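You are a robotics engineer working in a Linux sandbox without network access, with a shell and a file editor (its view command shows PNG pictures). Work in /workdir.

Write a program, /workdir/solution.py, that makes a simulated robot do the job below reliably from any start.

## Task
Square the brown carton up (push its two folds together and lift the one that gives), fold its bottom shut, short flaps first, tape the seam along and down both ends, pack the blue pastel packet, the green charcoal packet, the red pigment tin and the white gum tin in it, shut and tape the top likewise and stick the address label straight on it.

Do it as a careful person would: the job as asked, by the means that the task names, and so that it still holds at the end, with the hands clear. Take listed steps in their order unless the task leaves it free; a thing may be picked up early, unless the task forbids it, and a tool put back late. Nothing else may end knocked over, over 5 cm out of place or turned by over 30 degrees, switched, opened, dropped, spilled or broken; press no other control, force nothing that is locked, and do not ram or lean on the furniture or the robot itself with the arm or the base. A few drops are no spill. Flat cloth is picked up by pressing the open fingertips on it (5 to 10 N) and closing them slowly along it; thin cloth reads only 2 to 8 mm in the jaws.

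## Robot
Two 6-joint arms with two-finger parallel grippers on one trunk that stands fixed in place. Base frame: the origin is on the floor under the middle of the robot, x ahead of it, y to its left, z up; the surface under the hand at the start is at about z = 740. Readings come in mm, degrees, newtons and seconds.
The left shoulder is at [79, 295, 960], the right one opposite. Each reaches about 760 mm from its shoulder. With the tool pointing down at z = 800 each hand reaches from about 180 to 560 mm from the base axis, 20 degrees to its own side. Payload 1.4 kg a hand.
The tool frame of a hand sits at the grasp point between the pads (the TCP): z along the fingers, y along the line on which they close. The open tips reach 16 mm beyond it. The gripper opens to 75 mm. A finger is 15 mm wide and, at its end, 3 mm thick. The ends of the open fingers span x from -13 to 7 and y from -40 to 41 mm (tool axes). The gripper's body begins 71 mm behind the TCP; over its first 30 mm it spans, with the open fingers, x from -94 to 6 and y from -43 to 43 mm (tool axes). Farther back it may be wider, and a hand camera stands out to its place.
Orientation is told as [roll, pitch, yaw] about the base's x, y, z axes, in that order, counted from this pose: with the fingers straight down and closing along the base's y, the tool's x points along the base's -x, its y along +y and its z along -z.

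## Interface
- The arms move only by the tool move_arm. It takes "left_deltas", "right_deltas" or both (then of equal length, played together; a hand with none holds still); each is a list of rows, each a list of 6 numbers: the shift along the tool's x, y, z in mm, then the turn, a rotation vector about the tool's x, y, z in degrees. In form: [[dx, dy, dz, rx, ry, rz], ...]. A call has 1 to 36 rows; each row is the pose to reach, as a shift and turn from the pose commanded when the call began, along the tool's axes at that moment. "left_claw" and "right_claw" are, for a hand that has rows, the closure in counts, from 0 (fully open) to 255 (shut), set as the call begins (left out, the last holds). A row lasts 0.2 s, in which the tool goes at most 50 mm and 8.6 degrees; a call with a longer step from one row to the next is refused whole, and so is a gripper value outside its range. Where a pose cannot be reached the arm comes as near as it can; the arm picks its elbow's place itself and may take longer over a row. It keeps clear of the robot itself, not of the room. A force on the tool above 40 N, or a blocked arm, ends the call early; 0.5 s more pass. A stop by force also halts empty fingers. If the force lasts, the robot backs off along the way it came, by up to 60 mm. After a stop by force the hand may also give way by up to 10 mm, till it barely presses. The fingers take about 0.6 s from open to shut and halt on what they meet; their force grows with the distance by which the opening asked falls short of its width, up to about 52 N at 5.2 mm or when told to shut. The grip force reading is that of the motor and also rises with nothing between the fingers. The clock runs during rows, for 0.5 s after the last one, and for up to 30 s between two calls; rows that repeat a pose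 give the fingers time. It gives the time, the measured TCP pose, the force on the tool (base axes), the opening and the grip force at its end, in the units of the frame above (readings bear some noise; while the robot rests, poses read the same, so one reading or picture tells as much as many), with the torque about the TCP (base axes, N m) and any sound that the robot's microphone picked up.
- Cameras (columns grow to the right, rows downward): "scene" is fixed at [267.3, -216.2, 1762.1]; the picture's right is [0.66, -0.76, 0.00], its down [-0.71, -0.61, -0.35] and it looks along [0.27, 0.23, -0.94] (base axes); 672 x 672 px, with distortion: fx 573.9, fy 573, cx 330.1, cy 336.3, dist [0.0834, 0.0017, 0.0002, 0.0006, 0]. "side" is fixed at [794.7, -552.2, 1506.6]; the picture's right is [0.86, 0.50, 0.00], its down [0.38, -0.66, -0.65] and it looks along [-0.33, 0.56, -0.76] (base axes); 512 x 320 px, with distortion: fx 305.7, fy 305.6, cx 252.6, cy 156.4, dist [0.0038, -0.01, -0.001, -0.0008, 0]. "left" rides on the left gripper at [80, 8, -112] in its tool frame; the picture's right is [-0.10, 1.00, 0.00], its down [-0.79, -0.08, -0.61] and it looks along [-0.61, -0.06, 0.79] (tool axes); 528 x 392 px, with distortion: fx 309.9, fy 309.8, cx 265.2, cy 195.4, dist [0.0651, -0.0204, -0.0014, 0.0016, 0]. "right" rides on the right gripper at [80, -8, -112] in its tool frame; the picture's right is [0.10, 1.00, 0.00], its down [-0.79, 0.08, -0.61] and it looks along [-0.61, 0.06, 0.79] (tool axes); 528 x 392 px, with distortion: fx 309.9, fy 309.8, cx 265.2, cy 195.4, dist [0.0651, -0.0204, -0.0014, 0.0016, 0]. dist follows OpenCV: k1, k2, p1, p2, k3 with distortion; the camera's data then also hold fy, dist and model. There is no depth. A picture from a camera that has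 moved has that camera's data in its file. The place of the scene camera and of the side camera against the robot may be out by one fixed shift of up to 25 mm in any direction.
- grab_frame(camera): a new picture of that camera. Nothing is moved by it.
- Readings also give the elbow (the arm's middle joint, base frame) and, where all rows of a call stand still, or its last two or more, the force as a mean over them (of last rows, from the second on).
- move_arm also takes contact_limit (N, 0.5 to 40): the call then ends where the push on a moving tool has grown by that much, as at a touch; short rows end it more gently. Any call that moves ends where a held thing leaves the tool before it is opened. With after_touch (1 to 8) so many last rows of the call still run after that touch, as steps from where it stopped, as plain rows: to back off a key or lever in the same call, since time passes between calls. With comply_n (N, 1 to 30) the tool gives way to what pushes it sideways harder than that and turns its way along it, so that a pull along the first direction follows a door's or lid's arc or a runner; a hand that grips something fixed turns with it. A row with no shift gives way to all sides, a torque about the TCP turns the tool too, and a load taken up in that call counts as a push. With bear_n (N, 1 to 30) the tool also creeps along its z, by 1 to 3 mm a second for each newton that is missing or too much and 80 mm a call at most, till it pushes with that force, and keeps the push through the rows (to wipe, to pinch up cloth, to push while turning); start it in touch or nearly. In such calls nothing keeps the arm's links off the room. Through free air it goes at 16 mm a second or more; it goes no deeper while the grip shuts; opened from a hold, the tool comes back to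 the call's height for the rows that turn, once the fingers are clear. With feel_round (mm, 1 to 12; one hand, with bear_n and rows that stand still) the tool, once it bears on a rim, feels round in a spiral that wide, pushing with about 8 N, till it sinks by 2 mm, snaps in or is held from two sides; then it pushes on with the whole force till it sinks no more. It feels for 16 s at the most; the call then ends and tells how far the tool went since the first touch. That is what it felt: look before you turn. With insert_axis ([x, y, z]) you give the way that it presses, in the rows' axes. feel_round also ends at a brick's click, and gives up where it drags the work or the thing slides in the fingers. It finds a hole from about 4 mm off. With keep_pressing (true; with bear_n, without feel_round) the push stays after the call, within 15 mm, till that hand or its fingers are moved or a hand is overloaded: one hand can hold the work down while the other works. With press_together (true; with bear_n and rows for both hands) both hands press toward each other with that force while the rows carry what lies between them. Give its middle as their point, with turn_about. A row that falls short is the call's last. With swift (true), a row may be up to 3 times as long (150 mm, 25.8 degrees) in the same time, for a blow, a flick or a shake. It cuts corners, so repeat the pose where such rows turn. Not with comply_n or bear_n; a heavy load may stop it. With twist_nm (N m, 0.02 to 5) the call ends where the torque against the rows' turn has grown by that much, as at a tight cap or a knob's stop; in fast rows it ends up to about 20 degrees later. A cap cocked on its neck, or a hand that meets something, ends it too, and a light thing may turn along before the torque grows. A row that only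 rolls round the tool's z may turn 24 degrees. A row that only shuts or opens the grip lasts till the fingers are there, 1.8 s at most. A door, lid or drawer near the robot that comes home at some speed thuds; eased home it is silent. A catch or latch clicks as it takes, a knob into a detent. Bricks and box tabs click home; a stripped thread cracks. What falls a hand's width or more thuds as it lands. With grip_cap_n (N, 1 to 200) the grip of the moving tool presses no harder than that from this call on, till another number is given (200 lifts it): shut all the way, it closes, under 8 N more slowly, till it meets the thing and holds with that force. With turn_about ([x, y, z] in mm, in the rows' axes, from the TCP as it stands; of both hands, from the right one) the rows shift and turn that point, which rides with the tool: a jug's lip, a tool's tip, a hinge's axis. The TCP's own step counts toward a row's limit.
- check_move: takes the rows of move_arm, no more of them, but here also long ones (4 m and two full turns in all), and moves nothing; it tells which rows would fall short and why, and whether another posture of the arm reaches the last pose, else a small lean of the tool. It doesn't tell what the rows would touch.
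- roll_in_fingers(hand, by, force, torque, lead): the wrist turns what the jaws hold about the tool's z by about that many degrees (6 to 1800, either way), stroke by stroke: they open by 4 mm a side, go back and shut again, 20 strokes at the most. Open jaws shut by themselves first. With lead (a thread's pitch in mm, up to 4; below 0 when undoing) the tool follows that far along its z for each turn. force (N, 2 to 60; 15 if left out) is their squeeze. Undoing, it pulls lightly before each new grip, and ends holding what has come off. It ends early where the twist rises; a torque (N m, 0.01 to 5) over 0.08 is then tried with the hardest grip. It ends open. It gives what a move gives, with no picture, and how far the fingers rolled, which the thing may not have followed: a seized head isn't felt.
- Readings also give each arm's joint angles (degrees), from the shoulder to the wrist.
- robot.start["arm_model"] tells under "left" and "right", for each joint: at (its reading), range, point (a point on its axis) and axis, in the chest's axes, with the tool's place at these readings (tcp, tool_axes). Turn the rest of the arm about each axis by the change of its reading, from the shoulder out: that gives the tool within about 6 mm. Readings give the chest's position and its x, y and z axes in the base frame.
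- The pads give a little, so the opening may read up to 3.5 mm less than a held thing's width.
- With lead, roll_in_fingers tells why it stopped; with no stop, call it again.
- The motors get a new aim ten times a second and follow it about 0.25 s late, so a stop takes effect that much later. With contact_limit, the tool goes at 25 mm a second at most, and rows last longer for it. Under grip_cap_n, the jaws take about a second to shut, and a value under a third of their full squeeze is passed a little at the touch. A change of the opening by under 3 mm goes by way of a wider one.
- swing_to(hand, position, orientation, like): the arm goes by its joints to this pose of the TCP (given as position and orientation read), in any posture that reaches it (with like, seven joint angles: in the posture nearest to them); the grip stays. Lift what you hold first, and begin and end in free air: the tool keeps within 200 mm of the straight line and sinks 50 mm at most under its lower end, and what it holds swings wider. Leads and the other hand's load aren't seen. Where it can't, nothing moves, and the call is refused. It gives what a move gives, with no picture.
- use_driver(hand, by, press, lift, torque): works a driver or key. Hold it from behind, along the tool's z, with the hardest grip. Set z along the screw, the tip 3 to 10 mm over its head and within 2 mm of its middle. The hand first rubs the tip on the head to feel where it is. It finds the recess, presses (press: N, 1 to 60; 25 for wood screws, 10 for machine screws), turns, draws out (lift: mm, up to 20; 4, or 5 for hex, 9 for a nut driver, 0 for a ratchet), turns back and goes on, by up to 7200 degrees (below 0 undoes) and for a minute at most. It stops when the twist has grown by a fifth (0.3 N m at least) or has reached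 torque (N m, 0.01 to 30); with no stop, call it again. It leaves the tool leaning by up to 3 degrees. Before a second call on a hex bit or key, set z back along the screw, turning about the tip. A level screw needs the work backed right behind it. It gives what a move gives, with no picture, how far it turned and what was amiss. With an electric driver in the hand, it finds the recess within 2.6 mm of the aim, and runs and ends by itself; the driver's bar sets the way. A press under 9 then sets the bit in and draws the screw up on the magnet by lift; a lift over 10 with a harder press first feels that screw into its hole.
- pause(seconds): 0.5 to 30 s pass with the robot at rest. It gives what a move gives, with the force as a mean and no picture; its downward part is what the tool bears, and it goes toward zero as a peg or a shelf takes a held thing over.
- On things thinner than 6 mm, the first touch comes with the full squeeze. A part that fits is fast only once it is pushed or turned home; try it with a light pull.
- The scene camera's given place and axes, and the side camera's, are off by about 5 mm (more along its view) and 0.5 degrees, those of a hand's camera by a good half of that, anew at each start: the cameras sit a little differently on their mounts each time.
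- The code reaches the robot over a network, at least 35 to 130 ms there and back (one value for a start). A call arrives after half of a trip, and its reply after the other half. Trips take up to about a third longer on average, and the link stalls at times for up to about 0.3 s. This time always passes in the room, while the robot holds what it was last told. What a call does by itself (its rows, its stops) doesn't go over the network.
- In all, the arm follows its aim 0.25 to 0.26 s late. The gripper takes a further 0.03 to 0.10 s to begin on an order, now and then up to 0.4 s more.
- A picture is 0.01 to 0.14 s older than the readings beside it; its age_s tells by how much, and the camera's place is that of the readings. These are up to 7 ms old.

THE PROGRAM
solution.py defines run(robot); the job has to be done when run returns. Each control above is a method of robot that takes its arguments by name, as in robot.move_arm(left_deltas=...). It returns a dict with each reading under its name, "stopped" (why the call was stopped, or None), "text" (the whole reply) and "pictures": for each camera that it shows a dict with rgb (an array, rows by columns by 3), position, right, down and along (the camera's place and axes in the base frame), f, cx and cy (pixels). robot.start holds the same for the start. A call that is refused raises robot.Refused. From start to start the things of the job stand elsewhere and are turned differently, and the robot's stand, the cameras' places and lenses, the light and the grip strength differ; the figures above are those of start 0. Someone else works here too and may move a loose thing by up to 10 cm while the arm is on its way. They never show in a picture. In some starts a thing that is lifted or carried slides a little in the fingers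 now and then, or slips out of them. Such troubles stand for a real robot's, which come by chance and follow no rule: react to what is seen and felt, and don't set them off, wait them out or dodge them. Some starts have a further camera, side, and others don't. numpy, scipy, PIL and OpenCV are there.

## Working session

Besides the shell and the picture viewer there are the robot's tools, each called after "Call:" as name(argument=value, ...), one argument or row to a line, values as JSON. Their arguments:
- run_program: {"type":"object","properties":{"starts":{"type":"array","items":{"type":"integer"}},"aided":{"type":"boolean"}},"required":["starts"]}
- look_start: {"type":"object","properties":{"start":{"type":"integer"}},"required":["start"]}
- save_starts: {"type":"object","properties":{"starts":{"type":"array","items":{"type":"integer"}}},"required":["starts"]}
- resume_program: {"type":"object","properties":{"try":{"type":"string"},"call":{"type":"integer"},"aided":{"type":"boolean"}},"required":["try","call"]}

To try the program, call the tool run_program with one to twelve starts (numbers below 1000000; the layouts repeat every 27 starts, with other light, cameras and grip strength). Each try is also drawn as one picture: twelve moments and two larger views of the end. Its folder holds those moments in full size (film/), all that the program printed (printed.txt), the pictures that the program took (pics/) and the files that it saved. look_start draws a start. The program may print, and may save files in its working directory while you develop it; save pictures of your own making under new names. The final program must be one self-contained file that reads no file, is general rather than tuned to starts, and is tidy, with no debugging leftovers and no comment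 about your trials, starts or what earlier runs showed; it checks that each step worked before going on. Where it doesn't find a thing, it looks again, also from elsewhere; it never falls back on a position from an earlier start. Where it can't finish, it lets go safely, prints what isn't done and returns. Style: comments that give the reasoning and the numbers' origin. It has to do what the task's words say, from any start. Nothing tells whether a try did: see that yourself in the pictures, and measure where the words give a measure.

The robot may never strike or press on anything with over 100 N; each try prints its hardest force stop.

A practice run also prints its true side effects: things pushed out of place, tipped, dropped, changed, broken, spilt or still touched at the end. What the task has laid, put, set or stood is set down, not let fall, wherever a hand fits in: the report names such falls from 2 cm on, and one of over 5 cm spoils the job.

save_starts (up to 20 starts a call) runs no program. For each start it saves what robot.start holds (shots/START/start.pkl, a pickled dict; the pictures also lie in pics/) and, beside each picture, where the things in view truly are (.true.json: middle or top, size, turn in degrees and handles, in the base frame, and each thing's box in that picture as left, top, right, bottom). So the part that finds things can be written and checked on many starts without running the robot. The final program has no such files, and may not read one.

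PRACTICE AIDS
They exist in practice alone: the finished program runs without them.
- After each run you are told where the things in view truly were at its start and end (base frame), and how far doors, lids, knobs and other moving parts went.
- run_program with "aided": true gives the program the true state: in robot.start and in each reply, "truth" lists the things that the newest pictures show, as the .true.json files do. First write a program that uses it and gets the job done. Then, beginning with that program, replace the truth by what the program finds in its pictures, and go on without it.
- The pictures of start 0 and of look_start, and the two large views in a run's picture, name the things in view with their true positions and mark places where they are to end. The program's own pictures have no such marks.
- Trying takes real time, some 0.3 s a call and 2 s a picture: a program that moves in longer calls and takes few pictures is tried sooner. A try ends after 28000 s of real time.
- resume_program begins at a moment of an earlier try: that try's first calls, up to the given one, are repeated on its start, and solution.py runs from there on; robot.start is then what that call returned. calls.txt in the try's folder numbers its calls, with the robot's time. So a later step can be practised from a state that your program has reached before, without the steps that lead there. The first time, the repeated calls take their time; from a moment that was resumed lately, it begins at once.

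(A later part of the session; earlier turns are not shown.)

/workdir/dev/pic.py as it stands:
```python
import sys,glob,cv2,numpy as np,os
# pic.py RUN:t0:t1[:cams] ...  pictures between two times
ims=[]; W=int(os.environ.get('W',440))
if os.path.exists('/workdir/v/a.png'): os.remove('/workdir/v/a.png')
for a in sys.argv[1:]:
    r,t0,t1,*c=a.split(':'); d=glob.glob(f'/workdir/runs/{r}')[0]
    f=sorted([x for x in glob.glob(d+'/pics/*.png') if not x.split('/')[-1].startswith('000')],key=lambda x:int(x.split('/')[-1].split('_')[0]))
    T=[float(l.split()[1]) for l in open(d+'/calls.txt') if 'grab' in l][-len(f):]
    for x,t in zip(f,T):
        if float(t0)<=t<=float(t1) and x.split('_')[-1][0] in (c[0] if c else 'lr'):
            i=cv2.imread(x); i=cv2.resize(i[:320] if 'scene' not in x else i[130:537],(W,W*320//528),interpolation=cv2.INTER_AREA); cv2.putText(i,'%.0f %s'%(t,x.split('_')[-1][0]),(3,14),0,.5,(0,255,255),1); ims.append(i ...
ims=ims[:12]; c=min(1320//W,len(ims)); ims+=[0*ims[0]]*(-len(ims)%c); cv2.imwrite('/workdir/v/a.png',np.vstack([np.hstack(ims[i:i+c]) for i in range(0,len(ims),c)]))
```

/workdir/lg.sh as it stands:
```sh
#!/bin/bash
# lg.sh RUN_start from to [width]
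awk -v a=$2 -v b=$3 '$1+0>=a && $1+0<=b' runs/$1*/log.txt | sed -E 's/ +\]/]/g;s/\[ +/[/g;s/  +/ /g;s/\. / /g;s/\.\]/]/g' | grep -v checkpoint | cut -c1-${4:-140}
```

Call:
run_program(
  starts=[5,16,18,19,20,21,22,23],
  aided=true,
)

```text
start 5: the program ran to its end; ended at 903 s after 447 calls; force stops 0; side effects: parcel front top is still touched; picture: runs/067_start5/film.png
truly, at the start (base frame, mm): brown carton middle [515.0, -101.0, 742.0], turned -89.0 degrees; blue pastel packet middle [484.0, 115.0, 752.0], turned 65.0 degrees; brown carton inside top [470.0, -102.0, 828.0], turned -89.0 degrees; green charcoal packet middle [400.0, 133.0, 751.0], turned 95.0 degrees; red pigment tin middle [655.0, 101.0, 761.0], turned -96.0 degrees; white gum tin middle [640.0, 170.0, 758.0], turned -20.0 degrees; address label middle [763.0, 154.0, 815.0], turned -55.0 degrees; brown carton left bottom flap middle [425.0, -67.0, 749.0], turned to 0.0 degrees (shut 90.0, open 0.0); brown carton front bottom flap middle [421.0, -102.0, 742.0], turned to 0.0 degrees (shut 90.0, open 0.0); brown carton back bottom flap middle [423.0, -272.0, 752.0], turned to 0.0 degrees (shut 90.0, open 0.0); brown carton left wall middle [515.0, -66.0, 749.0], turned to 2.0 degrees (shut 90.0, open 0.0); brown carton right bottom flap middle [427.0, -307.0, 745.0], turned to -0.0 degrees (shut 90.0, open 0.0); brown carton back wall middle [517.0, -271.0, 752.0], turned to 178.0 degrees (shut 90.0, open 0.0); brown carton right wall middle [517.0, -306.0, 745.0], turned to 2.0 degrees (shut 90.0, open 0.0); brown carton left top flap middle [604.0, -65.0, 749.0], turned to 0.0 degrees (shut 90.0, open 0.0); brown carton front top flap middle [609.0,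 -100.0, 742.0], turned to 0.0 degrees (shut 90.0, open 0.0)
truly, at the end (base frame, mm): brown carton middle [262.0, 92.0, 887.0], turned -90.0 degrees; blue pastel packet middle [475.0, 366.0, 752.0], turned 75.0 degrees; brown carton inside top [353.0, 92.0, 850.0], turned -90.0 degrees; green charcoal packet middle [448.0, 474.0, 751.0], turned -179.0 degrees; red pigment tin middle [413.0, 287.0, 761.0], turned -22.0 degrees; white gum tin middle [403.0, 405.0, 758.0], turned -20.0 degrees; address label middle [763.0, 154.0, 815.0], turned -55.0 degrees; brown carton right bottom flap middle [351.0, 10.0, 847.0], turned to 97.4 degrees (shut 90.0, open 0.0); brown carton right wall middle [319.0, -33.0, 821.0], turned to 87.7 degrees (shut 90.0, open 0.0); brown carton front bottom flap middle [329.0, 92.0, 887.0], turned to 89.8 degrees (shut 90.0, open 0.0); brown carton back bottom flap middle [387.0, 86.0, 822.0], turned to 88.3 degrees (shut 90.0, open 0.0); brown carton right top flap middle [250.0, -33.0, 763.0], turned to 0.1 degrees (shut 90.0, open 0.0); brown carton left bottom flap middle [348.0, 168.0, 848.0], turned to 99.0 degrees (shut 90.0, open 0.0); brown carton back wall middle [375.0, 86.0, 755.0], turned to 92.3 degrees (shut 90.0, open 0.0); brown carton front top flap middle [192.0, 92.0, 825.0], turned to 2.4 degrees (shut 90.0, open 0.0); brown carton left wall middle [319.0, 211.0, 821.0], turned to 87.7 degrees (shut 90.0, open 0.0)
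truly, parts that move: brown carton left bottom flap turns from 90 (shut) to 0 (open) degrees: 0 at the start, 0 to 168.9 on the way, 99 at the end; brown carton front bottom flap turns from 90 (shut) to 0 (open) degrees: 0 at the start, 0 to 90.5 on the way, 89.8 at the end; brown carton back bottom flap turns from 90 (shut) to 0 (open) degrees: 0 at the start, -22.5 to 90.5 on the way, 88.3 at the end; brown carton left wall turns from 90 (shut) to 0 (open) degrees: 2 at the start, 2 to 135 on the way, 87.7 at the end; brown carton right bottom flap turns from 90 (shut) to 0 (open) degrees: -0 at the start, -0 to 164.6 on the way, 97.4 at the end; brown carton back wall turns from 90 (shut) to 0 (open) degrees: 178 at the start, 45 to 178 on the way, 92.3 at the end; brown carton right wall turns from 90 (shut) to 0 (open) degrees: 2 at the start, 2 to 135 on the way, 87.7 at the end; brown carton left top flap turns from 90 (shut) to 0 (open) degrees: 0 at the start, 0 to 1.1 on the way, 0.8 at the end
the carton was not seen as expected; trying again
the carton was not found; trying again
the carton was not found; trying again
FAILED at 902.6 <run_path>.GiveUp: the carton was not found

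start 16: the program ran to its end; ended at 1276 s after 700 calls; force stops 0; side effects: none; picture: runs/067_start16/film.png
truly, at the start (base frame, mm): brown carton middle [455.0, -15.0, 742.0], turned -90.0 degrees; blue pastel packet middle [415.0, 195.0, 752.0], turned -87.0 degrees; brown carton inside top [410.0, -15.0, 828.0], turned -90.0 degrees; green charcoal packet middle [352.0, 282.0, 751.0], turned -3.0 degrees; red pigment tin middle [295.0, 161.0, 761.0], turned 75.0 degrees; white gum tin middle [539.0, 209.0, 758.0], turned 145.0 degrees; address label middle [620.0, 205.0, 815.0], turned -90.0 degrees; brown carton back bottom flap middle [361.0, -185.0, 752.0], turned to 0.0 degrees (shut 90.0, open 0.0); brown carton front bottom flap middle [361.0, -15.0, 742.0], turned to 0.0 degrees (shut 90.0, open 0.0); brown carton left bottom flap middle [365.0, 20.0, 749.0], turned to 0.0 degrees (shut 90.0, open 0.0); brown carton back wall middle [455.0, -185.0, 752.0], turned to 178.0 degrees (shut 90.0, open 0.0); brown carton left wall middle [455.0, 20.0, 749.0], turned to 2.0 degrees (shut 90.0, open 0.0); brown carton back top flap middle [549.0, -185.0, 752.0], turned to 0.0 degrees (shut 90.0, open 0.0); brown carton front top flap middle [549.0, -15.0, 742.0], turned to 0.0 degrees (shut 90.0, open 0.0); brown carton left top flap middle [545.0, 20.0, 749.0], turned to 0.0 degrees (shut 90.0, open 0.0); label feeder middle [646.0, 205.0, 777.0], turned -90.0 degrees
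truly, at the end (base frame, mm): brown carton middle [528.0, 3.0, 792.0], turned -43.0 degrees; blue pastel packet middle [502.0, -48.0, 758.0], turned -42.0 degrees; brown carton inside top [468.0, -61.0, 748.0], turned -43.0 degrees; green charcoal packet middle [461.0, -96.0, 758.0], turned -43.0 degrees; red pigment tin middle [494.0, -40.0, 790.0], turned 37.0 degrees; white gum tin middle [447.0, -87.0, 787.0], turned 104.0 degrees; address label middle [445.0, -88.0, 845.0], turned -133.0 degrees; brown carton back top flap middle [443.0, -97.0, 843.0], turned to 90.2 degrees (shut 90.0, open 0.0); brown carton back wall middle [414.0, -129.0, 792.0], turned to 92.2 degrees (shut 90.0, open 0.0); brown carton right top flap middle [528.0, -118.0, 832.0], turned to 99.0 degrees (shut 90.0, open 0.0); brown carton left top flap middle [414.0, -8.0, 833.0], turned to 97.9 degrees (shut 90.0, open 0.0); brown carton front top flap middle [498.0, -29.0, 843.0], turned to 90.2 degrees (shut 90.0, open 0.0); brown carton back bottom flap middle [443.0, -97.0, 742.0], turned to 90.0 degrees (shut 90.0, open 0.0); brown carton right wall middle [560.0, -146.0, 792.0], turned to 87.8 degrees (shut 90.0, open 0.0); brown carton left wall middle [381.0, 20.0, 792.0], turned to 87.8 degrees (shut 90.0, open 0.0); brown carton left bottom flap middle [414.0, -8.0, 745.0], turned to 89.7 degrees (shut 90.0, open 0.0)
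truly, parts that move: brown carton back bottom flap turns from 90 (shut) to 0 (open) degrees: 0 at the start, -31.7 to 90.5 on the way, 90 at the end; brown carton front bottom flap turns from 90 (shut) to 0 (open) degrees: 0 at the start, 0 to 90.5 on the way, 90 at the end; brown carton left bottom flap turns from 90 (shut) to 0 (open) degrees: 0 at the start, 0 to 162.2 on the way, 89.7 at the end; brown carton back wall turns from 90 (shut) to 0 (open) degrees: 178 at the start, 45 to 178 on the way, 92.2 at the end; brown carton left wall turns from 90 (shut) to 0 (open) degrees: 2 at the start, 2 to 135 on the way, 87.8 at the end; brown carton back top flap turns from 90 (shut) to 0 (open) degrees: 0 at the start, -0.2 to 90.5 on the way, 90.2 at the end; brown carton front top flap turns from 90 (shut) to 0 (open) degrees: 0 at the start, -0.7 to 90.5 on the way, 90.2 at the end; brown carton left top flap turns from 90 (shut) to 0 (open) degrees: 0 at the start, 0 to 162.1 on the way, 97.9 at the end
the carton was not seen as expected; trying again
the red tin was no longer in its place; trying again

start 18: the program ran to its end; ended at 1337 s after 732 calls; force stops 0; side effects: none; picture: runs/067_start18/film.png
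truly, at the start (base frame, mm): brown carton middle [506.0, -244.0, 742.0], turned -97.0 degrees; blue pastel packet middle [561.0, -28.0, 752.0], turned -117.0 degrees; brown carton inside top [462.0, -239.0, 828.0], turned -97.0 degrees; green charcoal packet middle [421.0, -18.0, 751.0], turned -85.0 degrees; red pigment tin middle [580.0, 130.0, 761.0], turned 151.0 degrees; white gum tin middle [501.0, 95.0, 758.0], turned 158.0 degrees; address label middle [716.0, -58.0, 815.0], turned -77.0 degrees; brown carton left bottom flap middle [421.0, -198.0, 749.0], turned to 0.0 degrees (shut 90.0, open 0.0); brown carton front bottom flap middle [413.0, -233.0, 742.0], turned to 0.0 degrees (shut 90.0, open 0.0); brown carton left wall middle [510.0, -209.0, 749.0], turned to 2.0 degrees (shut 90.0, open 0.0); brown carton back bottom flap middle [393.0, -402.0, 752.0], turned to 0.0 degrees (shut 90.0, open 0.0); brown carton right bottom flap middle [393.0, -437.0, 745.0], turned to -0.0 degrees (shut 90.0, open 0.0); brown carton back wall middle [487.0, -412.0, 752.0], turned to 178.0 degrees (shut 90.0, open 0.0); brown carton left top flap middle [600.0, -219.0, 749.0], turned to 0.0 degrees (shut 90.0, open 0.0); brown carton front top flap middle [599.0, -255.0, 742.0], turned to 0.0 degrees (shut 90.0, open 0.0); brown carton right wall middle [483.0, -448.0, 745.0], turned to 2.0 degrees (shut 90.0, open 0.0)
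truly, at the end (base frame, mm): brown carton middle [481.0, -267.0, 792.0], turned -78.0 degrees; blue pastel packet middle [430.0, -286.0, 759.0], turned 105.0 degrees; brown carton inside top [397.0, -285.0, 748.0], turned -78.0 degrees; green charcoal packet middle [367.0, -307.0, 758.0], turned -78.0 degrees; red pigment tin middle [428.0, -283.0, 792.0], turned 75.0 degrees; white gum tin middle [364.0, -299.0, 787.0], turned 79.0 degrees; address label middle [353.0, -293.0, 845.0], turned -169.0 degrees; brown carton back top flap middle [353.0, -293.0, 843.0], turned to 90.4 degrees (shut 90.0, open 0.0); brown carton left top flap middle [379.0, -207.0, 830.0], turned to 101.7 degrees (shut 90.0, open 0.0); brown carton back wall middle [311.0, -302.0, 792.0], turned to 89.5 degrees (shut 90.0, open 0.0); brown carton front top flap middle [439.0, -276.0, 843.0], turned to 90.4 degrees (shut 90.0, open 0.0); brown carton left wall middle [371.0, -165.0, 792.0], turned to 90.5 degrees (shut 90.0, open 0.0); brown carton right top flap middle [413.0, -362.0, 833.0], turned to 98.3 degrees (shut 90.0, open 0.0); brown carton back bottom flap middle [353.0, -293.0, 742.0], turned to 90.0 degrees (shut 90.0, open 0.0); brown carton left bottom flap middle [380.0, -208.0, 745.0], turned to 89.7 degrees (shut 90.0, open 0.0); brown carton front bottom flap middle [439.0, -276.0, 742.0], turned to 90.0 degrees (shut 90.0, open 0.0)
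truly, parts that move: brown carton left bottom flap turns from 90 (shut) to 0 (open) degrees: 0 at the start, 0 to 166.6 on the way, 89.7 at the end; brown carton front bottom flap turns from 90 (shut) to 0 (open) degrees: 0 at the start, -2.2 to 90.7 on the way, 90 at the end; brown carton left wall turns from 90 (shut) to 0 (open) degrees: 2 at the start, 2 to 135 on the way, 90.5 at the end; brown carton back bottom flap turns from 90 (shut) to 0 (open) degrees: 0 at the start, -23.7 to 90.8 on the way, 90 at the end; brown carton right bottom flap turns from 90 (shut) to 0 (open) degrees: -0 at the start, -0 to 164.4 on the way, 89.8 at the end; brown carton back wall turns from 90 (shut) to 0 (open) degrees: 178 at the start, 45 to 178 on the way, 89.5 at the end; brown carton left top flap turns from 90 (shut) to 0 (open) degrees: 0 at the start, 0 to 169.1 on the way, 101.7 at the end; brown carton front top flap turns from 90 (shut) to 0 (open) degrees: 0 at the start, -1.5 to 90.7 on the way, 90.4 at the end

start 19: the program ran to its end; ended at 1449 s after 766 calls; force stops 1, the hardest at 40 N; side effects: none; picture: runs/067_start19/film.png
truly, at the start (base frame, mm): brown carton middle [505.0, -165.0, 742.0], turned -90.0 degrees; blue pastel packet middle [465.0, 45.0, 752.0], turned -87.0 degrees; brown carton inside top [460.0, -165.0, 828.0], turned -90.0 degrees; green charcoal packet middle [385.0, 50.0, 751.0], turned -94.0 degrees; red pigment tin middle [431.0, 172.0, 761.0], turned 148.0 degrees; white gum tin middle [341.0, -52.0, 758.0], turned 88.0 degrees; address label middle [670.0, 55.0, 815.0], turned -90.0 degrees; brown carton front bottom flap middle [411.0, -165.0, 742.0], turned to 0.0 degrees (shut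 90.0, open 0.0); brown carton left bottom flap middle [415.0, -130.0, 749.0], turned to 0.0 degrees (shut 90.0, open 0.0); brown carton back bottom flap middle [411.0, -335.0, 752.0], turned to 0.0 degrees (shut 90.0, open 0.0); brown carton left wall middle [505.0, -130.0, 749.0], turned to 2.0 degrees (shut 90.0, open 0.0); brown carton right bottom flap middle [415.0, -370.0, 745.0], turned to -0.0 degrees (shut 90.0, open 0.0); brown carton back wall middle [505.0, -335.0, 752.0], turned to 178.0 degrees (shut 90.0, open 0.0); brown carton right wall middle [505.0, -370.0, 745.0], turned to 2.0 degrees (shut 90.0, open 0.0); brown carton left top flap middle [595.0, -130.0, 749.0], turned to 0.0 degrees (shut 90.0, open 0.0); brown carton front top flap middle [599.0, -165.0, 742.0], turned to 0.0 degrees (shut 90.0, open 0.0)
truly, at the end (base frame, mm): brown carton middle [515.0, -164.0, 792.0], turned -55.0 degrees; blue pastel packet middle [480.0, -202.0, 758.0], turned -57.0 degrees; brown carton inside top [443.0, -213.0, 748.0], turned -55.0 degrees; green charcoal packet middle [426.0, -241.0, 758.0], turned -56.0 degrees; white gum tin middle [416.0, -237.0, 787.0], turned 32.0 degrees; address label middle [411.0, -227.0, 845.0], turned -144.0 degrees; brown carton right top flap middle [488.0, -275.0, 832.0], turned to 99.5 degrees (shut 90.0, open 0.0); brown carton back top flap middle [404.0, -234.0, 843.0], turned to 90.3 degrees (shut 90.0, open 0.0); brown carton right wall middle [511.0, -311.0, 792.0], turned to 91.7 degrees (shut 90.0, open 0.0); brown carton back wall middle [369.0, -258.0, 792.0], turned to 88.3 degrees (shut 90.0, open 0.0); brown carton front top flap middle [479.0, -188.0, 843.0], turned to 90.3 degrees (shut 90.0,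 open 0.0); brown carton left top flap middle [396.0, -146.0, 832.0], turned to 99.2 degrees (shut 90.0, open 0.0); brown carton back bottom flap middle [404.0, -234.0, 742.0], turned to 90.0 degrees (shut 90.0, open 0.0); brown carton front bottom flap middle [479.0, -188.0, 742.0], turned to 90.0 degrees (shut 90.0, open 0.0); brown carton left wall middle [373.0, -111.0, 792.0], turned to 91.7 degrees (shut 90.0, open 0.0); brown carton left bottom flap middle [396.0, -147.0, 745.0], turned to 89.7 degrees (shut 90.0, open 0.0)
truly, parts that move: brown carton front bottom flap turns from 90 (shut) to 0 (open) degrees: 0 at the start, -2 to 90.5 on the way, 90 at the end; brown carton left bottom flap turns from 90 (shut) to 0 (open) degrees: 0 at the start, 0 to 160.5 on the way, 89.7 at the end; brown carton back bottom flap turns from 90 (shut) to 0 (open) degrees: 0 at the start, -23.4 to 90.5 on the way, 90 at the end; brown carton left wall turns from 90 (shut) to 0 (open) degrees: 2 at the start, 2 to 135 on the way, 91.7 at the end; brown carton right bottom flap turns from 90 (shut) to 0 (open) degrees: -0 at the start, -0 to 162.9 on the way, 89.7 at the end; brown carton back wall turns from 90 (shut) to 0 (open) degrees: 178 at the start, 45 to 178 on the way, 88.3 at the end; brown carton right wall turns from 90 (shut) to 0 (open) degrees: 2 at the start, 2 to 135 on the way, 91.7 at the end; brown carton left top flap turns from 90 (shut) to 0 (open) degrees: 0 at the start, 0 to 164.4 on the way, 99.2 at the end
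a move was stopped: stopped in row 4 (left hand): the force on the tool passed its limit at 40 N (the readings are from after the stop); the commanded pose is now the measured one; trying again

start 20: the program ran to its end; ended at 1352 s after 741 calls; force stops 0; side effects: none; picture: runs/067_start20/film.png
truly, at the start (base frame, mm): brown carton middle [484.0, -85.0, 742.0], turned -100.0 degrees; blue pastel packet middle [449.0, 238.0, 752.0], turned 94.0 degrees; brown carton inside top [440.0, -77.0, 828.0], turned -100.0 degrees; green charcoal packet middle [341.0, 206.0, 751.0], turned -136.0 degrees; red pigment tin middle [605.0, 291.0, 761.0], turned -144.0 degrees; white gum tin middle [546.0, 99.0, 758.0], turned -123.0 degrees; address label middle [680.0, 96.0, 815.0], turned -76.0 degrees; brown carton front bottom flap middle [392.0, -68.0, 742.0], turned to 0.0 degrees (shut 90.0, open 0.0); brown carton left bottom flap middle [402.0, -35.0, 749.0], turned to 0.0 degrees (shut 90.0, open 0.0); brown carton back bottom flap middle [362.0, -236.0, 752.0], turned to 0.0 degrees (shut 90.0, open 0.0); brown carton left wall middle [490.0, -50.0, 749.0], turned to 2.0 degrees (shut 90.0, open 0.0); brown carton right bottom flap middle [359.0, -271.0, 745.0], turned to -0.0 degrees (shut 90.0, open 0.0); brown carton back wall middle [454.0, -252.0, 752.0], turned to 178.0 degrees (shut 90.0, open 0.0); brown carton right wall middle [448.0, -287.0, 745.0], turned to 2.0 degrees (shut 90.0, open 0.0); brown carton left top flap middle [579.0, -66.0, 749.0], turned to 0.0 degrees (shut 90.0, open 0.0); brown carton front top flap middle [576.0, -102.0, 742.0], turned to 0.0 degrees (shut 90.0, open 0.0)
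truly, at the end (base frame, mm): brown carton middle [552.0, -163.0, 792.0], turned -58.0 degrees; blue pastel packet middle [518.0, -205.0, 758.0], turned -56.0 degrees; brown carton inside top [478.0, -208.0, 748.0], turned -58.0 degrees; green charcoal packet middle [457.0, -238.0, 758.0], turned 121.0 degrees; red pigment tin middle [507.0, -192.0, 790.0], turned 156.0 degrees; white gum tin middle [448.0, -225.0, 787.0], turned 179.0 degrees; address label middle [444.0, -231.0, 845.0], turned -148.0 degrees; brown carton left top flap middle [439.0, -142.0, 829.0], turned to 103.7 degrees (shut 90.0, open 0.0); brown carton back top flap middle [444.0, -236.0, 843.0], turned to 90.3 degrees (shut 90.0, open 0.0); brown carton left wall middle [415.0, -107.0, 792.0], turned to 87.7 degrees (shut 90.0, open 0.0); brown carton front top flap middle [515.0, -185.0, 843.0], turned to 90.3 degrees (shut 90.0, open 0.0); brown carton back wall middle [407.0, -259.0, 792.0], turned to 92.3 degrees (shut 90.0, open 0.0); brown carton left bottom flap middle [439.0, -143.0, 745.0], turned to 89.7 degrees (shut 90.0, open 0.0); brown carton right top flap middle [519.0, -279.0, 833.0], turned to 97.8 degrees (shut 90.0, open 0.0); brown carton back bottom flap middle [444.0, -236.0, 742.0], turned to 90.0 degrees (shut 90.0, open 0.0); brown carton front bottom flap middle [515.0, -185.0, 742.0], turned to 90.0 degrees (shut 90.0, open 0.0)
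truly, parts that move: brown carton front bottom flap turns from 90 (shut) to 0 (open) degrees: 0 at the start, 0 to 90.5 on the way, 90 at the end; brown carton left bottom flap turns from 90 (shut) to 0 (open) degrees: 0 at the start, 0 to 164.1 on the way, 89.7 at the end; brown carton back bottom flap turns from 90 (shut) to 0 (open) degrees: 0 at the start, -22.3 to 90.5 on the way, 90 at the end; brown carton left wall turns from 90 (shut) to 0 (open) degrees: 2 at the start, 2 to 135 on the way, 87.7 at the end; brown carton right bottom flap turns from 90 (shut) to 0 (open) degrees: -0 at the start, -0 to 164.7 on the way, 89.7 at the end; brown carton back wall turns from 90 (shut) to 0 (open) degrees: 178 at the start, 45 to 178 on the way, 92.3 at the end; brown carton right wall turns from 90 (shut) to 0 (open) degrees: 2 at the start, 2 to 135 on the way, 87.7 at the end; brown carton left top flap turns from 90 (shut) to 0 (open) degrees: 0 at the start, 0 to 172 on the way, 103.7 at the end
the green packet is not in the fingers; trying again

start 21: the program ran to its end; ended at 1414 s after 763 calls; force stops 0; side effects: none; picture: runs/067_start21/film.png
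truly, at the start (base frame, mm): brown carton middle [345.0, -164.0, 742.0], turned -57.0 degrees; blue pastel packet middle [386.0, 53.0, 752.0], turned 157.0 degrees; brown carton inside top [307.0, -188.0, 828.0], turned -57.0 degrees; green charcoal packet middle [268.0, 91.0, 751.0], turned -112.0 degrees; red pigment tin middle [432.0, 147.0, 761.0], turned -24.0 degrees; white gum tin middle [487.0, 32.0, 758.0], turned 69.0 degrees; address label middle [580.0, 72.0, 815.0], turned -77.0 degrees; brown carton front bottom flap middle [266.0, -215.0, 742.0], turned to 0.0 degrees (shut 90.0, open 0.0); brown carton left bottom flap middle [250.0, -183.0, 749.0], turned to 0.0 degrees (shut 90.0, open 0.0); brown carton left wall middle [325.0, -134.0, 749.0], turned to 2.0 degrees (shut 90.0, open 0.0); brown carton back bottom flap middle [359.0, -357.0, 752.0], turned to 0.0 degrees (shut 90.0, open 0.0); brown carton back wall middle [438.0, -306.0, 752.0], turned to 178.0 degrees (shut 90.0, open 0.0); brown carton right bottom flap middle [382.0, -384.0, 745.0], turned to -0.0 degrees (shut 90.0, open 0.0); brown carton front top flap middle [423.0, -112.0, 742.0], turned to 0.0 degrees (shut 90.0, open 0.0); brown carton left top flap middle [401.0, -85.0, 749.0], turned to 0.0 degrees (shut 90.0, open 0.0); brown carton back top flap middle [516.0, -254.0, 752.0], turned to 0.0 degrees (shut 90.0, open 0.0)
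truly, at the end (base frame, mm): brown carton middle [545.0, -186.0, 792.0], turned -62.0 degrees; blue pastel packet middle [509.0, -227.0, 758.0], turned 120.0 degrees; brown carton inside top [468.0, -227.0, 748.0], turned -62.0 degrees; green charcoal packet middle [449.0, -251.0, 758.0], turned 120.0 degrees; red pigment tin middle [497.0, -216.0, 790.0], turned -85.0 degrees; white gum tin middle [439.0, -247.0, 787.0], turned 5.0 degrees; address label middle [431.0, -246.0, 845.0], turned -153.0 degrees; brown carton right top flap middle [505.0, -298.0, 839.0], turned to 89.7 degrees (shut 90.0, open 0.0); brown carton back top flap middle [431.0, -250.0, 843.0], turned to 89.9 degrees (shut 90.0, open 0.0); brown carton right wall middle [526.0, -336.0, 792.0], turned to 88.7 degrees (shut 90.0, open 0.0); brown carton back wall middle [393.0, -270.0, 792.0], turned to 91.3 degrees (shut 90.0, open 0.0); brown carton front top flap middle [507.0, -206.0, 843.0], turned to 90.0 degrees (shut 90.0, open 0.0); brown carton left top flap middle [432.0, -157.0, 829.0], turned to 103.9 degrees (shut 90.0, open 0.0); brown carton back bottom flap middle [431.0, -250.0, 742.0], turned to 90.0 degrees (shut 90.0, open 0.0); red tape gun middle [423.0, -591.0, 769.0], turned 10.0 degrees; brown carton front bottom flap middle [507.0, -206.0, 742.0], turned to 90.0 degrees (shut 90.0, open 0.0)
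truly, parts that move: brown carton front bottom flap turns from 90 (shut) to 0 (open) degrees: 0 at the start, -0.4 to 90.5 on the way, 90 at the end; brown carton left bottom flap turns from 90 (shut) to 0 (open) degrees: 0 at the start, 0 to 162.8 on the way, 89.7 at the end; brown carton left wall turns from 90 (shut) to 0 (open) degrees: 2 at the start, 2 to 135 on the way, 88.7 at the end; brown carton back bottom flap turns from 90 (shut) to 0 (open) degrees: 0 at the start, -23 to 90.5 on the way, 90 at the end; brown carton back wall turns from 90 (shut) to 0 (open) degrees: 178 at the start, 45 to 178 on the way, 91.3 at the end; brown carton right bottom flap turns from 90 (shut) to 0 (open) degrees: -0 at the start, -0.3 to 166.8 on the way, 89.7 at the end; brown carton front top flap turns from 90 (shut) to 0 (open) degrees: 0 at the start, -0.7 to 90.3 on the way, 90 at the end; brown carton left top flap turns from 90 (shut) to 0 (open) degrees: 0 at the start, 0 to 172 on the way, 103.9 at the end
the gun was no longer in its place; trying again
the carton was not seen as expected; trying again

start 22: the program ran to its end; ended at 1296 s after 668 calls; force stops 0; side effects: none; picture: runs/067_start22/film.png
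truly, at the start (base frame, mm): brown carton middle [454.0, -134.0, 742.0], turned -66.0 degrees; blue pastel packet middle [396.0, 67.0, 752.0], turned -85.0 degrees; brown carton inside top [414.0, -152.0, 828.0], turned -66.0 degrees; green charcoal packet middle [322.0, 219.0, 751.0], turned 46.0 degrees; red pigment tin middle [651.0, -51.0, 761.0], turned -31.0 degrees; white gum tin middle [473.0, 105.0, 758.0], turned -148.0 degrees; address label middle [592.0, 184.0, 815.0], turned -77.0 degrees; brown carton front bottom flap middle [369.0, -173.0, 742.0], turned to 0.0 degrees (shut 90.0, open 0.0); brown carton left bottom flap middle [358.0, -139.0, 749.0], turned to 0.0 degrees (shut 90.0, open 0.0); brown carton back bottom flap middle [439.0, -327.0, 752.0], turned to 0.0 degrees (shut 90.0, open 0.0); brown carton left wall middle [440.0, -102.0, 749.0], turned to 2.0 degrees (shut 90.0, open 0.0); brown carton back wall middle [524.0, -289.0, 752.0], turned to 178.0 degrees (shut 90.0, open 0.0); brown carton right bottom flap middle [457.0, -358.0, 745.0], turned to -0.0 degrees (shut 90.0, open 0.0); brown carton left top flap middle [522.0, -65.0, 749.0], turned to 0.0 degrees (shut 90.0, open 0.0); brown carton front top flap middle [540.0, -95.0, 742.0], turned to 0.0 degrees (shut 90.0, open 0.0); brown carton back top flap middle [610.0, -250.0, 752.0], turned to 0.0 degrees (shut 90.0, open 0.0)
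truly, at the end (base frame, mm): brown carton middle [500.0, -41.0, 792.0], turned -49.0 degrees; blue pastel packet middle [457.0, -83.0, 759.0], turned 136.0 degrees; brown carton inside top [435.0, -98.0, 748.0], turned -49.0 degrees; red pigment tin middle [460.0, -84.0, 792.0], turned -81.0 degrees; white gum tin middle [411.0, -123.0, 787.0], turned 163.0 degrees; address label middle [592.0, 184.0, 815.0], turned -77.0 degrees; brown carton right top flap middle [488.0, -161.0, 832.0], turned to 99.2 degrees (shut 90.0, open 0.0); brown carton back top flap middle [400.0, -138.0, 869.0], turned to 52.9 degrees (shut 90.0, open 0.0); brown carton right wall middle [517.0, -192.0, 792.0], turned to 87.7 degrees (shut 90.0, open 0.0); brown carton back wall middle [374.0, -160.0, 793.0], turned to 92.3 degrees (shut 90.0, open 0.0); label feeder middle [618.0, 189.0, 777.0], turned -77.0 degrees; brown carton front top flap middle [499.0, -41.0, 886.0], turned to 1.4 degrees (shut 90.0, open 0.0); brown carton back bottom flap middle [406.0, -132.0, 742.0], turned to 89.9 degrees (shut 90.0, open 0.0); brown carton left wall middle [356.0, -9.0, 792.0], turned to 87.7 degrees (shut 90.0, open 0.0); brown carton left top flap middle [385.0, -40.0, 832.0], turned to 100.1 degrees (shut 90.0, open 0.0); brown carton front bottom flap middle [467.0, -69.0, 742.0], turned to 89.9 degrees (shut 90.0, open 0.0)
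truly, parts that move: brown carton front bottom flap turns from 90 (shut) to 0 (open) degrees: 0 at the start, 0 to 90.5 on the way, 89.9 at the end; brown carton left bottom flap turns from 90 (shut) to 0 (open) degrees: 0 at the start, 0 to 164.9 on the way, 89.7 at the end; brown carton back bottom flap turns from 90 (shut) to 0 (open) degrees: 0 at the start, -21.1 to 90.6 on the way, 89.9 at the end; brown carton left wall turns from 90 (shut) to 0 (open) degrees: 2 at the start, 2 to 135 on the way, 87.7 at the end; brown carton back wall turns from 90 (shut) to 0 (open) degrees: 178 at the start, 45 to 178 on the way, 92.3 at the end; brown carton right bottom flap turns from 90 (shut) to 0 (open) degrees: -0 at the start, -0 to 168.2 on the way, 89.7 at the end; brown carton left top flap turns from 90 (shut) to 0 (open) degrees: 0 at the start, 0 to 166.7 on the way, 100.1 at the end; brown carton front top flap turns from 90 (shut) to 0 (open) degrees: 0 at the start, -0.4 to 15 on the way, 1.4 at the end
a flap sprang back; trying again
the carton was not seen as expected; trying again
the carton was not seen as expected; trying again
FAILED at 1296.1 <run_path>.GiveUp: the carton was not seen as expected

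start 23: the program ran to its end; ended at 837 s after 417 calls; force stops 0; side effects: none; picture: runs/067_start23/film.png
truly, at the start (base frame, mm): brown carton middle [380.0, -234.0, 742.0], turned -79.0 degrees; blue pastel packet middle [342.0, -8.0, 752.0], turned -62.0 degrees; brown carton inside top [336.0, -243.0, 828.0], turned -79.0 degrees; green charcoal packet middle [532.0, 47.0, 751.0], turned -82.0 degrees; red pigment tin middle [380.0, 151.0, 761.0], turned 69.0 degrees; white gum tin middle [431.0, 3.0, 758.0], turned 91.0 degrees; address label middle [659.0, 20.0, 815.0], turned -82.0 degrees; brown carton left bottom flap middle [285.0, -217.0, 749.0], turned to 0.0 degrees (shut 90.0, open 0.0); brown carton front bottom flap middle [288.0, -252.0, 742.0], turned to 0.0 degrees (shut 90.0, open 0.0); brown carton left wall middle [373.0, -200.0, 749.0], turned to 2.0 degrees (shut 90.0, open 0.0); brown carton left top flap middle [462.0, -183.0, 749.0], turned to 0.0 degrees (shut 90.0, open 0.0); brown carton back bottom flap middle [319.0, -419.0, 752.0], turned to 0.0 degrees (shut 90.0, open 0.0); brown carton front top flap middle [472.0, -217.0, 742.0], turned to 0.0 degrees (shut 90.0, open 0.0); brown carton back wall middle [411.0, -401.0, 752.0], turned to 178.0 degrees (shut 90.0, open 0.0); brown carton right bottom flap middle [330.0, -452.0, 745.0], turned to -0.0 degrees (shut 90.0, open 0.0); brown carton right wall middle [418.0, -436.0, 745.0], turned to 2.0 degrees (shut 90.0, open 0.0)
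truly, at the end (base frame, mm): brown carton middle [419.0, 22.0, 792.0], turned -78.0 degrees; blue pastel packet middle [351.0, 338.0, 752.0], turned 0.0 degrees; brown carton inside top [334.0, 3.0, 748.0], turned -78.0 degrees; green charcoal packet middle [352.0, 262.0, 751.0], turned 0.0 degrees; red pigment tin middle [463.0, 350.0, 761.0], turned 70.0 degrees; white gum tin middle [471.0, 265.0, 758.0], turned 91.0 degrees; address label middle [659.0, 20.0, 815.0], turned -82.0 degrees; brown carton back top flap middle [252.0, -22.0, 886.0], turned to 0.8 degrees (shut 90.0, open 0.0); brown carton right top flap middle [361.0, -119.0, 882.0], turned to 0.3 degrees (shut 90.0, open 0.0); brown carton front top flap middle [419.0, 22.0, 886.0], turned to 0.2 degrees (shut 90.0, open 0.0); brown carton back wall middle [251.0, -22.0, 792.0], turned to 92.3 degrees (shut 90.0, open 0.0); brown carton right wall middle [361.0, -119.0, 792.0], turned to 87.7 degrees (shut 90.0, open 0.0); brown carton left top flap middle [309.0, 118.0, 882.0], turned to 1.5 degrees (shut 90.0, open 0.0); brown carton right bottom flap middle [350.0, -77.0, 750.0], turned to 96.0 degrees (shut 90.0, open 0.0); brown carton back bottom flap middle [293.0, -12.0, 742.0], turned to 90.3 degrees (shut 90.0, open 0.0); brown carton left wall middle [309.0, 119.0, 792.0], turned to 87.7 degrees (shut 90.0, open 0.0)
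truly, parts that move: brown carton left bottom flap turns from 90 (shut) to 0 (open) degrees: 0 at the start, 0 to 165.6 on the way, 96.6 at the end; brown carton front bottom flap turns from 90 (shut) to 0 (open) degrees: 0 at the start, -3.8 to 90.5 on the way, 90.4 at the end; brown carton left wall turns from 90 (shut) to 0 (open) degrees: 2 at the start, 2 to 135 on the way, 87.7 at the end; brown carton left top flap turns from 90 (shut) to 0 (open) degrees: 0 at the start, 0 to 1.5 on the way, 1.5 at the end; brown carton back bottom flap turns from 90 (shut) to 0 (open) degrees: 0 at the start, -22 to 90.5 on the way, 90.3 at the end; brown carton front top flap turns from 90 (shut) to 0 (open) degrees: 0 at the start, -0.2 to 2.3 on the way, 0.2 at the end; brown carton back wall turns from 90 (shut) to 0 (open) degrees: 178 at the start, 45 to 178 on the way, 92.3 at the end; brown carton right bottom flap turns from 90 (shut) to 0 (open) degrees: -0 at the start, -0 to 163.7 on the way, 96 at the end
the carton was not seen as expected; trying again
the carton was not found; trying again
the carton was not found; trying again
FAILED at 836.7 <run_path>.GiveUp: the carton was not found
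```

```bash
cd /workdir; for k in 5 16 18 19 20 21 22 23; do echo "== $k"; grep -E '!|STOP|label truth|LABEL' runs/067_start$k/log.txt | cut -c1-170; tail -2 runs/067_start$k/log.txt | cut -c1-250; done
```

```text
== 5
380.8 STOP None [('left hand out of reach, approached as far as the arm can', 'row 1 (row 1: the arm would meet the other arm; short by 10.0 mm and 5.0 degrees)')] [array
674.5 STOP None [('right hand out of reach, approached as far as the arm can', 'row 1 (row 1: the arm would meet the other arm; short by 29.0 mm and 4.0 degrees)')] [arra
675.5 STOP None [('right hand out of reach, approached as far as the arm can', 'row 1 (row 1: the arm would meet the other arm; short by 18.0 mm and 5.0 degrees)')] [arra
746.8 ! find_carton the carton was not found
746.8 ! recover the carton was not found
820.5 ! find_carton the carton was not found
820.5 ! recover the carton was not found
902.6 ! find_carton the carton was not found
902.6 ! recover the carton was not found
902.6 ! recover the carton was not found
902.6 attempt:2559 < stages:2770 < main:2776 < run:2693
== 16
714.4 ! shift_good the red tin was no longer in its place
714.4 ! pack the red tin was no longer in its place
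1276.0 press the label on | c 471,-63,792 hd -42 up 0,100,0 bbf=90 btf=90 ftf=90 lbf=90 ltf=98 lw=88 rtf=99 rw=88
1276.0 ('label', '-3,-36,53', 'yaw', 89, 'tilt', 0, [845.0, 845.0], 0)
== 18
1336.9 press the label on | c 396,-284,792 hd -78 up 0,100,0 bbf=90 btf=90 fbf=90 ftf=90 lbf=90 ltf=102 lw=90 rtf=98
1336.9 ('label', '-1,-44,53', 'yaw', 89, 'tilt', 0, [844.0, 845.0], 0)
== 19
226.7 STOP stopped in row 4 (left hand): the force on the tool passed its limit at 40 N (the readings are from after the stop); the commanded pose is now the measured one
226.7 ! press_open a move was stopped: stopped in row 4 (left hand): the force on the tool passed its limit at 40 N (the readings are from after the stop); the commanded 
399.7 STOP None [('right hand out of reach, approached as far as the arm can', 'row 22 (row 22: the arm would meet the other arm; short by 6.0 mm and 2.0 degrees)')] [arr
401.4 STOP None [('right hand out of reach, approached as far as the arm can', 'row 1 (row 1: the arm would meet the other arm; short by 5.0 mm and 2.0 degrees)')] [array
1448.1 press the label on | c 442,-211,792 hd -56 up 0,100,0 bbf=90 btf=90 fbf=90 ftf=90 lbf=90 ltf=99 lw=92 rtf=100 rw=92
1448.1 ('label', '-4,-34,53', 'yaw', -88, 'tilt', 0, [844.0, 845.0], 0)
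== 20
708.3 ! shift_good the green packet is not in the fingers
708.3 ! pack the green packet is not in the fingers
1351.5 press the label on | c 479,-211,792 hd -58 up 0,100,0 bbf=90 btf=90 fbf=90 ftf=90 lbf=90 ltf=104 lw=88 rtf=98
1351.5 ('label', '-2,-41,53', 'yaw', 90, 'tilt', 0, [844.0, 845.0], 0)
== 21
379.3 ! take_gun the gun was no longer in its place
379.3 ! ready_gun the gun was no longer in its place
379.3 ! tape_seam the gun was no longer in its place
1132.2 STOP None [('right hand out of reach, approached as far as the arm can', "row 1 (row 1: the arm can't take that pose from this posture; short by 0.0 mm and 3.0 deg
1205.9 STOP None [('right hand out of reach, approached as far as the arm can', 'row 8 (row 8: the arm would meet the other arm; short by 17.0 mm and 6.0 degrees)')] [arr
1206.9 STOP None [('right hand out of reach, approached as far as the arm can', 'row 1 (row 1: the arm would meet the other arm; short by 26.0 mm and 5.0 degrees)')] [arr
1208.9 STOP None [('right hand out of reach, approached as far as the arm can', 'row 2 (row 2: the arm would meet the other arm; short by 7.0 mm and 3.0 degrees)')] [arra
1413.9 press the label on | c 469,-228,792 hd -62 up 0,100,0 bbf=90 btf=90 fbf=90 ftf=90 ltf=104 rtf=90 rw=89
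1413.9 ('label', '-2,-42,53', 'yaw', 89, 'tilt', 0, [845.0, 846.0], 0)
== 22
1296.1 fit 6 share 0.20 [474.8 -64.8 794. ] -48.2 moved [-5.2  0.2  0. ] [ 92.7  90.   90.   90.   90.   53.5 118.9  88.6  95.3]
1296.1 attempt:2559 < stages:2770 < main:2776 < run:2693
== 23
671.3 STOP None [('right hand out of reach, approached as far as the arm can', "row 12 (row 12: the arm would meet the robot's body; short by 14.0 mm and 3.0 degrees)")] 
673.0 STOP None [('right hand out of reach, approached as far as the arm can', "row 1 (row 1: the arm would meet the robot's body; short by 13.0 mm and 3.0 degrees)")] [a
674.7 STOP None [('right hand out of reach, approached as far as the arm can', "row 1 (row 1: the arm would meet the robot's body; short by 4.0 mm and 3.0 degrees)")] [ar
676.3 STOP None [('right hand out of reach, approached as far as the arm can', "row 1 (row 1: the arm would meet the robot's body; short by 6.0 mm and 4.0 degrees)")] [ar
683.8 ! find_carton the carton was not found
683.8 ! recover the carton was not found
758.8 ! find_carton the carton was not found
758.8 ! recover the carton was not found
836.7 ! find_carton the carton was not found
836.7 ! recover the carton was not found
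836.7 ! recover the carton was not found
836.7 attempt:2559 < stages:2770 < main:2776 < run:2693
```

```bash
cd /workdir && ./lg.sh 067_start23 560 690 200 | cut -c1-210
```

```text
565.9 fit 2 share 0.65 [393.9 -11.4 876.5] -89.6 moved [3.9 -5.4 0] [88 0 0 0 0 90 90 90 90]
565.9 > carry_carton 10
595.0 fit 2 share 0.00 [390 -5.9 828.4] -90.0 moved [0 0 0] [88 0 0 0 0 90 90 90 90]
598.7 fit 3 share 0.00 [390 -5.9 828.4] -90.0 moved [0 0 0] [88 0 0 0 0 90 90 90 90]
603.0 fit 4 share 0.36 [405.8 -8.2 828.4] -78.9 moved [15.8 -2.3 0] [88 0 0 0 0 90 90 90 90]
607.0 fit 5 share 0.33 [405.8 -8.2 828.4] -78.9 moved [15.8 -2.3 0] [88 0 0 0 0 90 90 90 90]
609.6 fit 6 share 0.35 [404.1 -7.1 828.4] -78.9 moved [14.1 -1.2 0] [88 0 0 0 0 90 90 90 90]
609.6 > recover
616.8 > find_carton
627.9 fit 2 share 0.36 [394.1 -13.9 828.4] -78.8 moved [4.1 -8 0] [95.8 0 0 0 0 115.5 89.1 88.4 88.6]
627.9 fit 2 share 0.44 [404.5 -1.5 828.4] -78.0 moved [-21.5 14.5 0] [88.1 0 0 0 0 110.8 90 90 90]
627.9 fit 2 share 0.47 [360.3 -10.1 876.5] -78.2 moved [-33.6 1.2 0] [91.5 0 0 0 0 79.4 74.9 87.8 89.8]
627.9 fit 2 share 0.47 [358.4 -9.8 876.5] -78.3 moved [-15.6 10.2 0] [91.6 0 0 0 0 79.3 76.7 87.8 89.4]
627.9 fit 2 share 0.36 [394.1 -13.9 828.4] -78.8 moved [4.1 -8 0] [95.8 0 0 0 0 115.5 89.1 88.4 88.6]
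627.9 fit 2 share 0.44 [404.5 -1.5 828.4] -78.0 moved [-21.5 14.5 0] [88.1 0 0 0 0 110.8 90 90 90]
642.2 fit 4 share 0.33 [393.4 -13.2 828.4] -78.0 moved [3.4 -7.2 0] [98.1 0 0 0 0 128.7 89.3 97.5 89.3]
642.2 fit 4 share 0.00 [414 -80 828.4] -122.0 moved [0 0 0] [88 0 0 0 0 90 90 90 90]
642.2 fit 4 share 0.40 [360.3 -10.1 876.5] -78.2 moved [-33.6 1.2 0] [91.5 0 0 0 0 79.4 74.9 87.8 89.9]
642.2 fit 4 share 0.42 [355.4 -7.3 876.5] -78.5 moved [-10.6 -35.3 0] [92.2 0 0 0 0 108.3 85.5 87.9 89]
642.2 fit 4 share 0.33 [393.4 -13.2 828.4] -78.0 moved [3.4 -7.2 0] [98.1 0 0 0 0 128.7 89.3 97.5 89.3]
642.2 fit 4 share 0.00 [414 -80 828.4] -122.0 moved [0 0 0] [88 0 0 0 0 90 90 90 90]
657.6 fit 6 share 0.31 [393.4 -13.2 828.4] -78.0 moved [3.4 -7.2 0] [98.1 0 0 0 0 128.7 89.3 97.5 89.3]
657.6 fit 6 share 0.31 [394 -13.2 828.4] -78.1 moved [-8 -9.2 0] [98 0 0 0 0 129.1 89.5 97.6 89.3]
657.6 fit 6 share 0.42 [353.2 -9.3 876.5] -78.4 moved [-40.7 2.1 0] [91.9 0 0 0 0 78.9 75.4 87.7 69.9]
657.6 fit 6 share 0.46 [350.6 -7.8 876.5] -78.6 moved [-3.4 -15.8 0] [92.2 0 0 0 0 82.9 77.9 88.5 87.1]
657.6 fit 6 share 0.31 [393.4 -13.2 828.4] -78.0 moved [3.4 -7.2 0] [98.1 0 0 0 0 128.7 89.3 97.5 89.3]
657.6 fit 6 share 0.31 [394 -13.2 828.4] -78.1 moved [-8 -9.2 0] [98 0 0 0 0 129.1 89.5 97.6 89.3]
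671.3 STOP None [('right hand out of reach, approached as far as the arm can', "row 12 (row 12: the arm would meet the robot's body; short by 14.0 mm and 3.0 degrees)")] [array([-50., -12., 0., 95., 5
672.1 agree right True [0 0 0 -0.1 -0.1 -0.1] [0 0 0 -0.1 -0.1 -0.1]
673.0 STOP None [('right hand out of reach, approached as far as the arm can', "row 1 (row 1: the arm would meet the robot's body; short by 13.0 mm and 3.0 degrees)")] [array([-50., -12., 0., 95., 56.
673.8 agree right True [0 0 0 0 0 0] [0 0 0 0 0 0]
674.7 STOP None [('right hand out of reach, approached as far as the arm can', "row 1 (row 1: the arm would meet the robot's body; short by 4.0 mm and 3.0 degrees)")] [array([-50., -12., 0., 95., 56.,
675.5 agree right True [0 0 0 0 0 0.1] [0 0 0 0 0 0.1]
676.3 STOP None [('right hand out of reach, approached as far as the arm can', "row 1 (row 1: the arm would meet the robot's body; short by 6.0 mm and 4.0 degrees)")] [array([-50., -12., 0., 95., 56.,
677.2 agree right True [0.1 -0.1 0 0 0 0.2] [0.1 -0.1 0 0 0 0.2]
683.8 fit 8 share 0.30 [393.1 -13.6 828.4] -78.2 moved [3.1 -7.7 0] [96.5 0 0 0 0 121.8 89.7 88.4 87.6]
683.8 fit 8 share 0.38 [395.2 0.3 828.4] -78.7 moved [-6.8 12.3 0] [93.2 0 0 0 0 112.6 87.3 91.7 93.8]
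683.8 fit 8 share 0.44 [352.3 -9.2 876.5] -78.7 moved [-41.6 2.2 0] [92 0 0 0 0 79.1 78.4 88 85]
683.8 fit 8 share 0.43 [351.4 -8.9 876.5] -78.6 moved [-30.6 -0.9 0] [92.1 0 0 0 0 79.7 78.5 87.3 78.5]
683.8 fit 8 share 0.30 [393.1 -13.6 828.4] -78.2 moved [3.1 -7.7 0] [96.5 0 0 0 0 121.8 89.7 88.4 87.6]
683.8 fit 8 share 0.38 [395.2 0.3 828.4] -78.7 moved [-6.8 12.3 0] [93.2 0 0 0 0 112.6 87.3 91.7 93.8]
683.8 ! find_carton the carton was not found
683.8 ! recover the carton was not found
683.8 > recover
```

```bash
cd /workdir && ./lg.sh 067_start5 600 760 200 | cut -c1-210; W=330 python dev/pic.py 067_start23:590:684 067_start5:655:700
```

```text
624.0 fit 2 share 0.62 [466.2 96.9 876.5] -91.3 moved [6.2 3 0] [88.1 0 0 0 0 90 90 90 90]
624.0 > carry_carton 10
656.0 fit 2 share 0.00 [460 93.8 828.5] -90.0 moved [0 0 0] [88.1 0 0 0 0 90 90 90 90]
659.0 fit 3 share 0.00 [460 93.8 828.5] -90.0 moved [0 0 0] [88.1 0 0 0 0 90 90 90 90]
665.3 fit 4 share 0.00 [460 93.8 828.5] -90.0 moved [0 0 0] [88.1 0 0 0 0 90 90 90 90]
672.6 fit 5 share 0.00 [460 93.8 828.5] -90.0 moved [0 0 0] [88.1 0 0 0 0 90 90 90 90]
674.5 STOP None [('right hand out of reach, approached as far as the arm can', 'row 1 (row 1: the arm would meet the other arm; short by 29.0 mm and 4.0 degrees)')] [array([51., -6., 0., 111., 66., 10
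674.5 agree right False [0 0 0 0 0 0] [0 0 0 0 0 0]
675.5 STOP None [('right hand out of reach, approached as far as the arm can', 'row 1 (row 1: the arm would meet the other arm; short by 18.0 mm and 5.0 degrees)')] [array([51., -6., 0., 110., 66., 10
675.5 agree right False [0 0 0 0 0 0] [0 0 0 0 0 0]
677.7 fit 6 share 0.00 [460 93.8 828.5] -90.0 moved [0 0 0] [88.1 0 0 0 0 90 90 90 90]
677.7 > recover
684.8 > find_carton
685.6 agree left True [0 -0.1 0.2 -0.1 0.1 0] [0.1 0.2 0 0.3 0.6 -1.1]
686.4 agree right True [-0.1 0 0 0 0 0] [-0.1 0.3 0.1 -2.3 -0.4 -0.8]
697.0 fit 2 share 0.00 [460 93.8 828.5] -90.0 moved [0 0 0] [88.1 0 0 0 0 90 90 90 90]
697.0 fit 2 share 0.68 [270.7 86 828.5] -90.1 moved [-79.3 6 0] [87.5 0 0 0 0 111.8 90 90 86.7]
697.0 fit 2 share 0.00 [466.2 96.9 876.5] -91.3 moved [0 0 0] [88.1 0 0 0 0 90 90 90 90]
697.0 fit 2 share 0.00 [698 -136 876.5] -115.3 moved [0 0 0] [88.1 0 0 0 0 90 90 90 90]
697.0 fit 2 share 0.00 [460 93.8 828.5] -90.0 moved [0 0 0] [88.1 0 0 0 0 90 90 90 90]
697.0 fit 2 share 0.68 [270.7 86 828.5] -90.1 moved [-79.3 6 0] [87.5 0 0 0 0 111.8 90 90 86.7]
708.8 fit 4 share 0.00 [460 93.8 828.5] -90.0 moved [0 0 0] [88.1 0 0 0 0 90 90 90 90]
708.8 fit 4 share 0.30 [342.3 86 828.5] -90.0 moved [-31.7 6 0] [88.7 0 0 0 0 90.7 88.1 90.6 90]
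708.8 fit 4 share 0.00 [466.2 96.9 876.5] -91.3 moved [0 0 0] [88.1 0 0 0 0 90 90 90 90]
708.8 fit 4 share 0.00 [946 -148 876.5] -59.3 moved [0 0 0] [88.1 0 0 0 0 90 90 90 90]
708.8 fit 4 share 0.00 [460 93.8 828.5] -90.0 moved [0 0 0] [88.1 0 0 0 0 90 90 90 90]
708.8 fit 4 share 0.30 [342.3 86 828.5] -90.0 moved [-31.7 6 0] [88.7 0 0 0 0 90.7 88.1 90.6 90]
725.7 fit 6 share 0.00 [460 93.8 828.5] -90.0 moved [0 0 0] [88.1 0 0 0 0 90 90 90 90]
725.7 fit 6 share 0.29 [342.9 90.4 828.5] -90.0 moved [-43.1 6.4 0] [91.8 0 0 0 0 90.7 88.1 90.7 90]
725.7 fit 6 share 0.00 [466.2 96.9 876.5] -91.3 moved [0 0 0] [88.1 0 0 0 0 90 90 90 90]
725.7 fit 6 share 0.00 [354 88 876.5] -91.3 moved [0 0 0] [88.1 0 0 0 0 90 90 90 90]
725.7 fit 6 share 0.00 [460 93.8 828.5] -90.0 moved [0 0 0] [88.1 0 0 0 0 90 90 90 90]
725.7 fit 6 share 0.29 [342.9 90.4 828.5] -90.0 moved [-43.1 6.4 0] [91.8 0 0 0 0 90.7 88.1 90.7 90]
746.8 fit 8 share 0.00 [460 93.8 828.5] -90.0 moved [0 0 0] [88.1 0 0 0 0 90 90 90 90]
746.8 fit 8 share 0.18 [375.3 84.6 828.5] -90.6 moved [-10.7 4.6 0] [89.8 0 0 0 0 82.3 90 86.3 87.1]
746.8 fit 8 share 0.00 [466.2 96.9 876.5] -91.3 moved [0 0 0] [88.1 0 0 0 0 90 90 90 90]
746.8 fit 8 share 0.00 [946 -152 876.5] -59.3 moved [0 0 0] [88.1 0 0 0 0 90 90 90 90]
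746.8 fit 8 share 0.00 [460 93.8 828.5] -90.0 moved [0 0 0] [88.1 0 0 0 0 90 90 90 90]
746.8 fit 8 share 0.18 [375.3 84.6 828.5] -90.6 moved [-10.7 4.6 0] [89.8 0 0 0 0 82.3 90 86.3 87.1]
746.8 ! find_carton the carton was not found
746.8 ! recover the carton was not found
746.8 > recover
```

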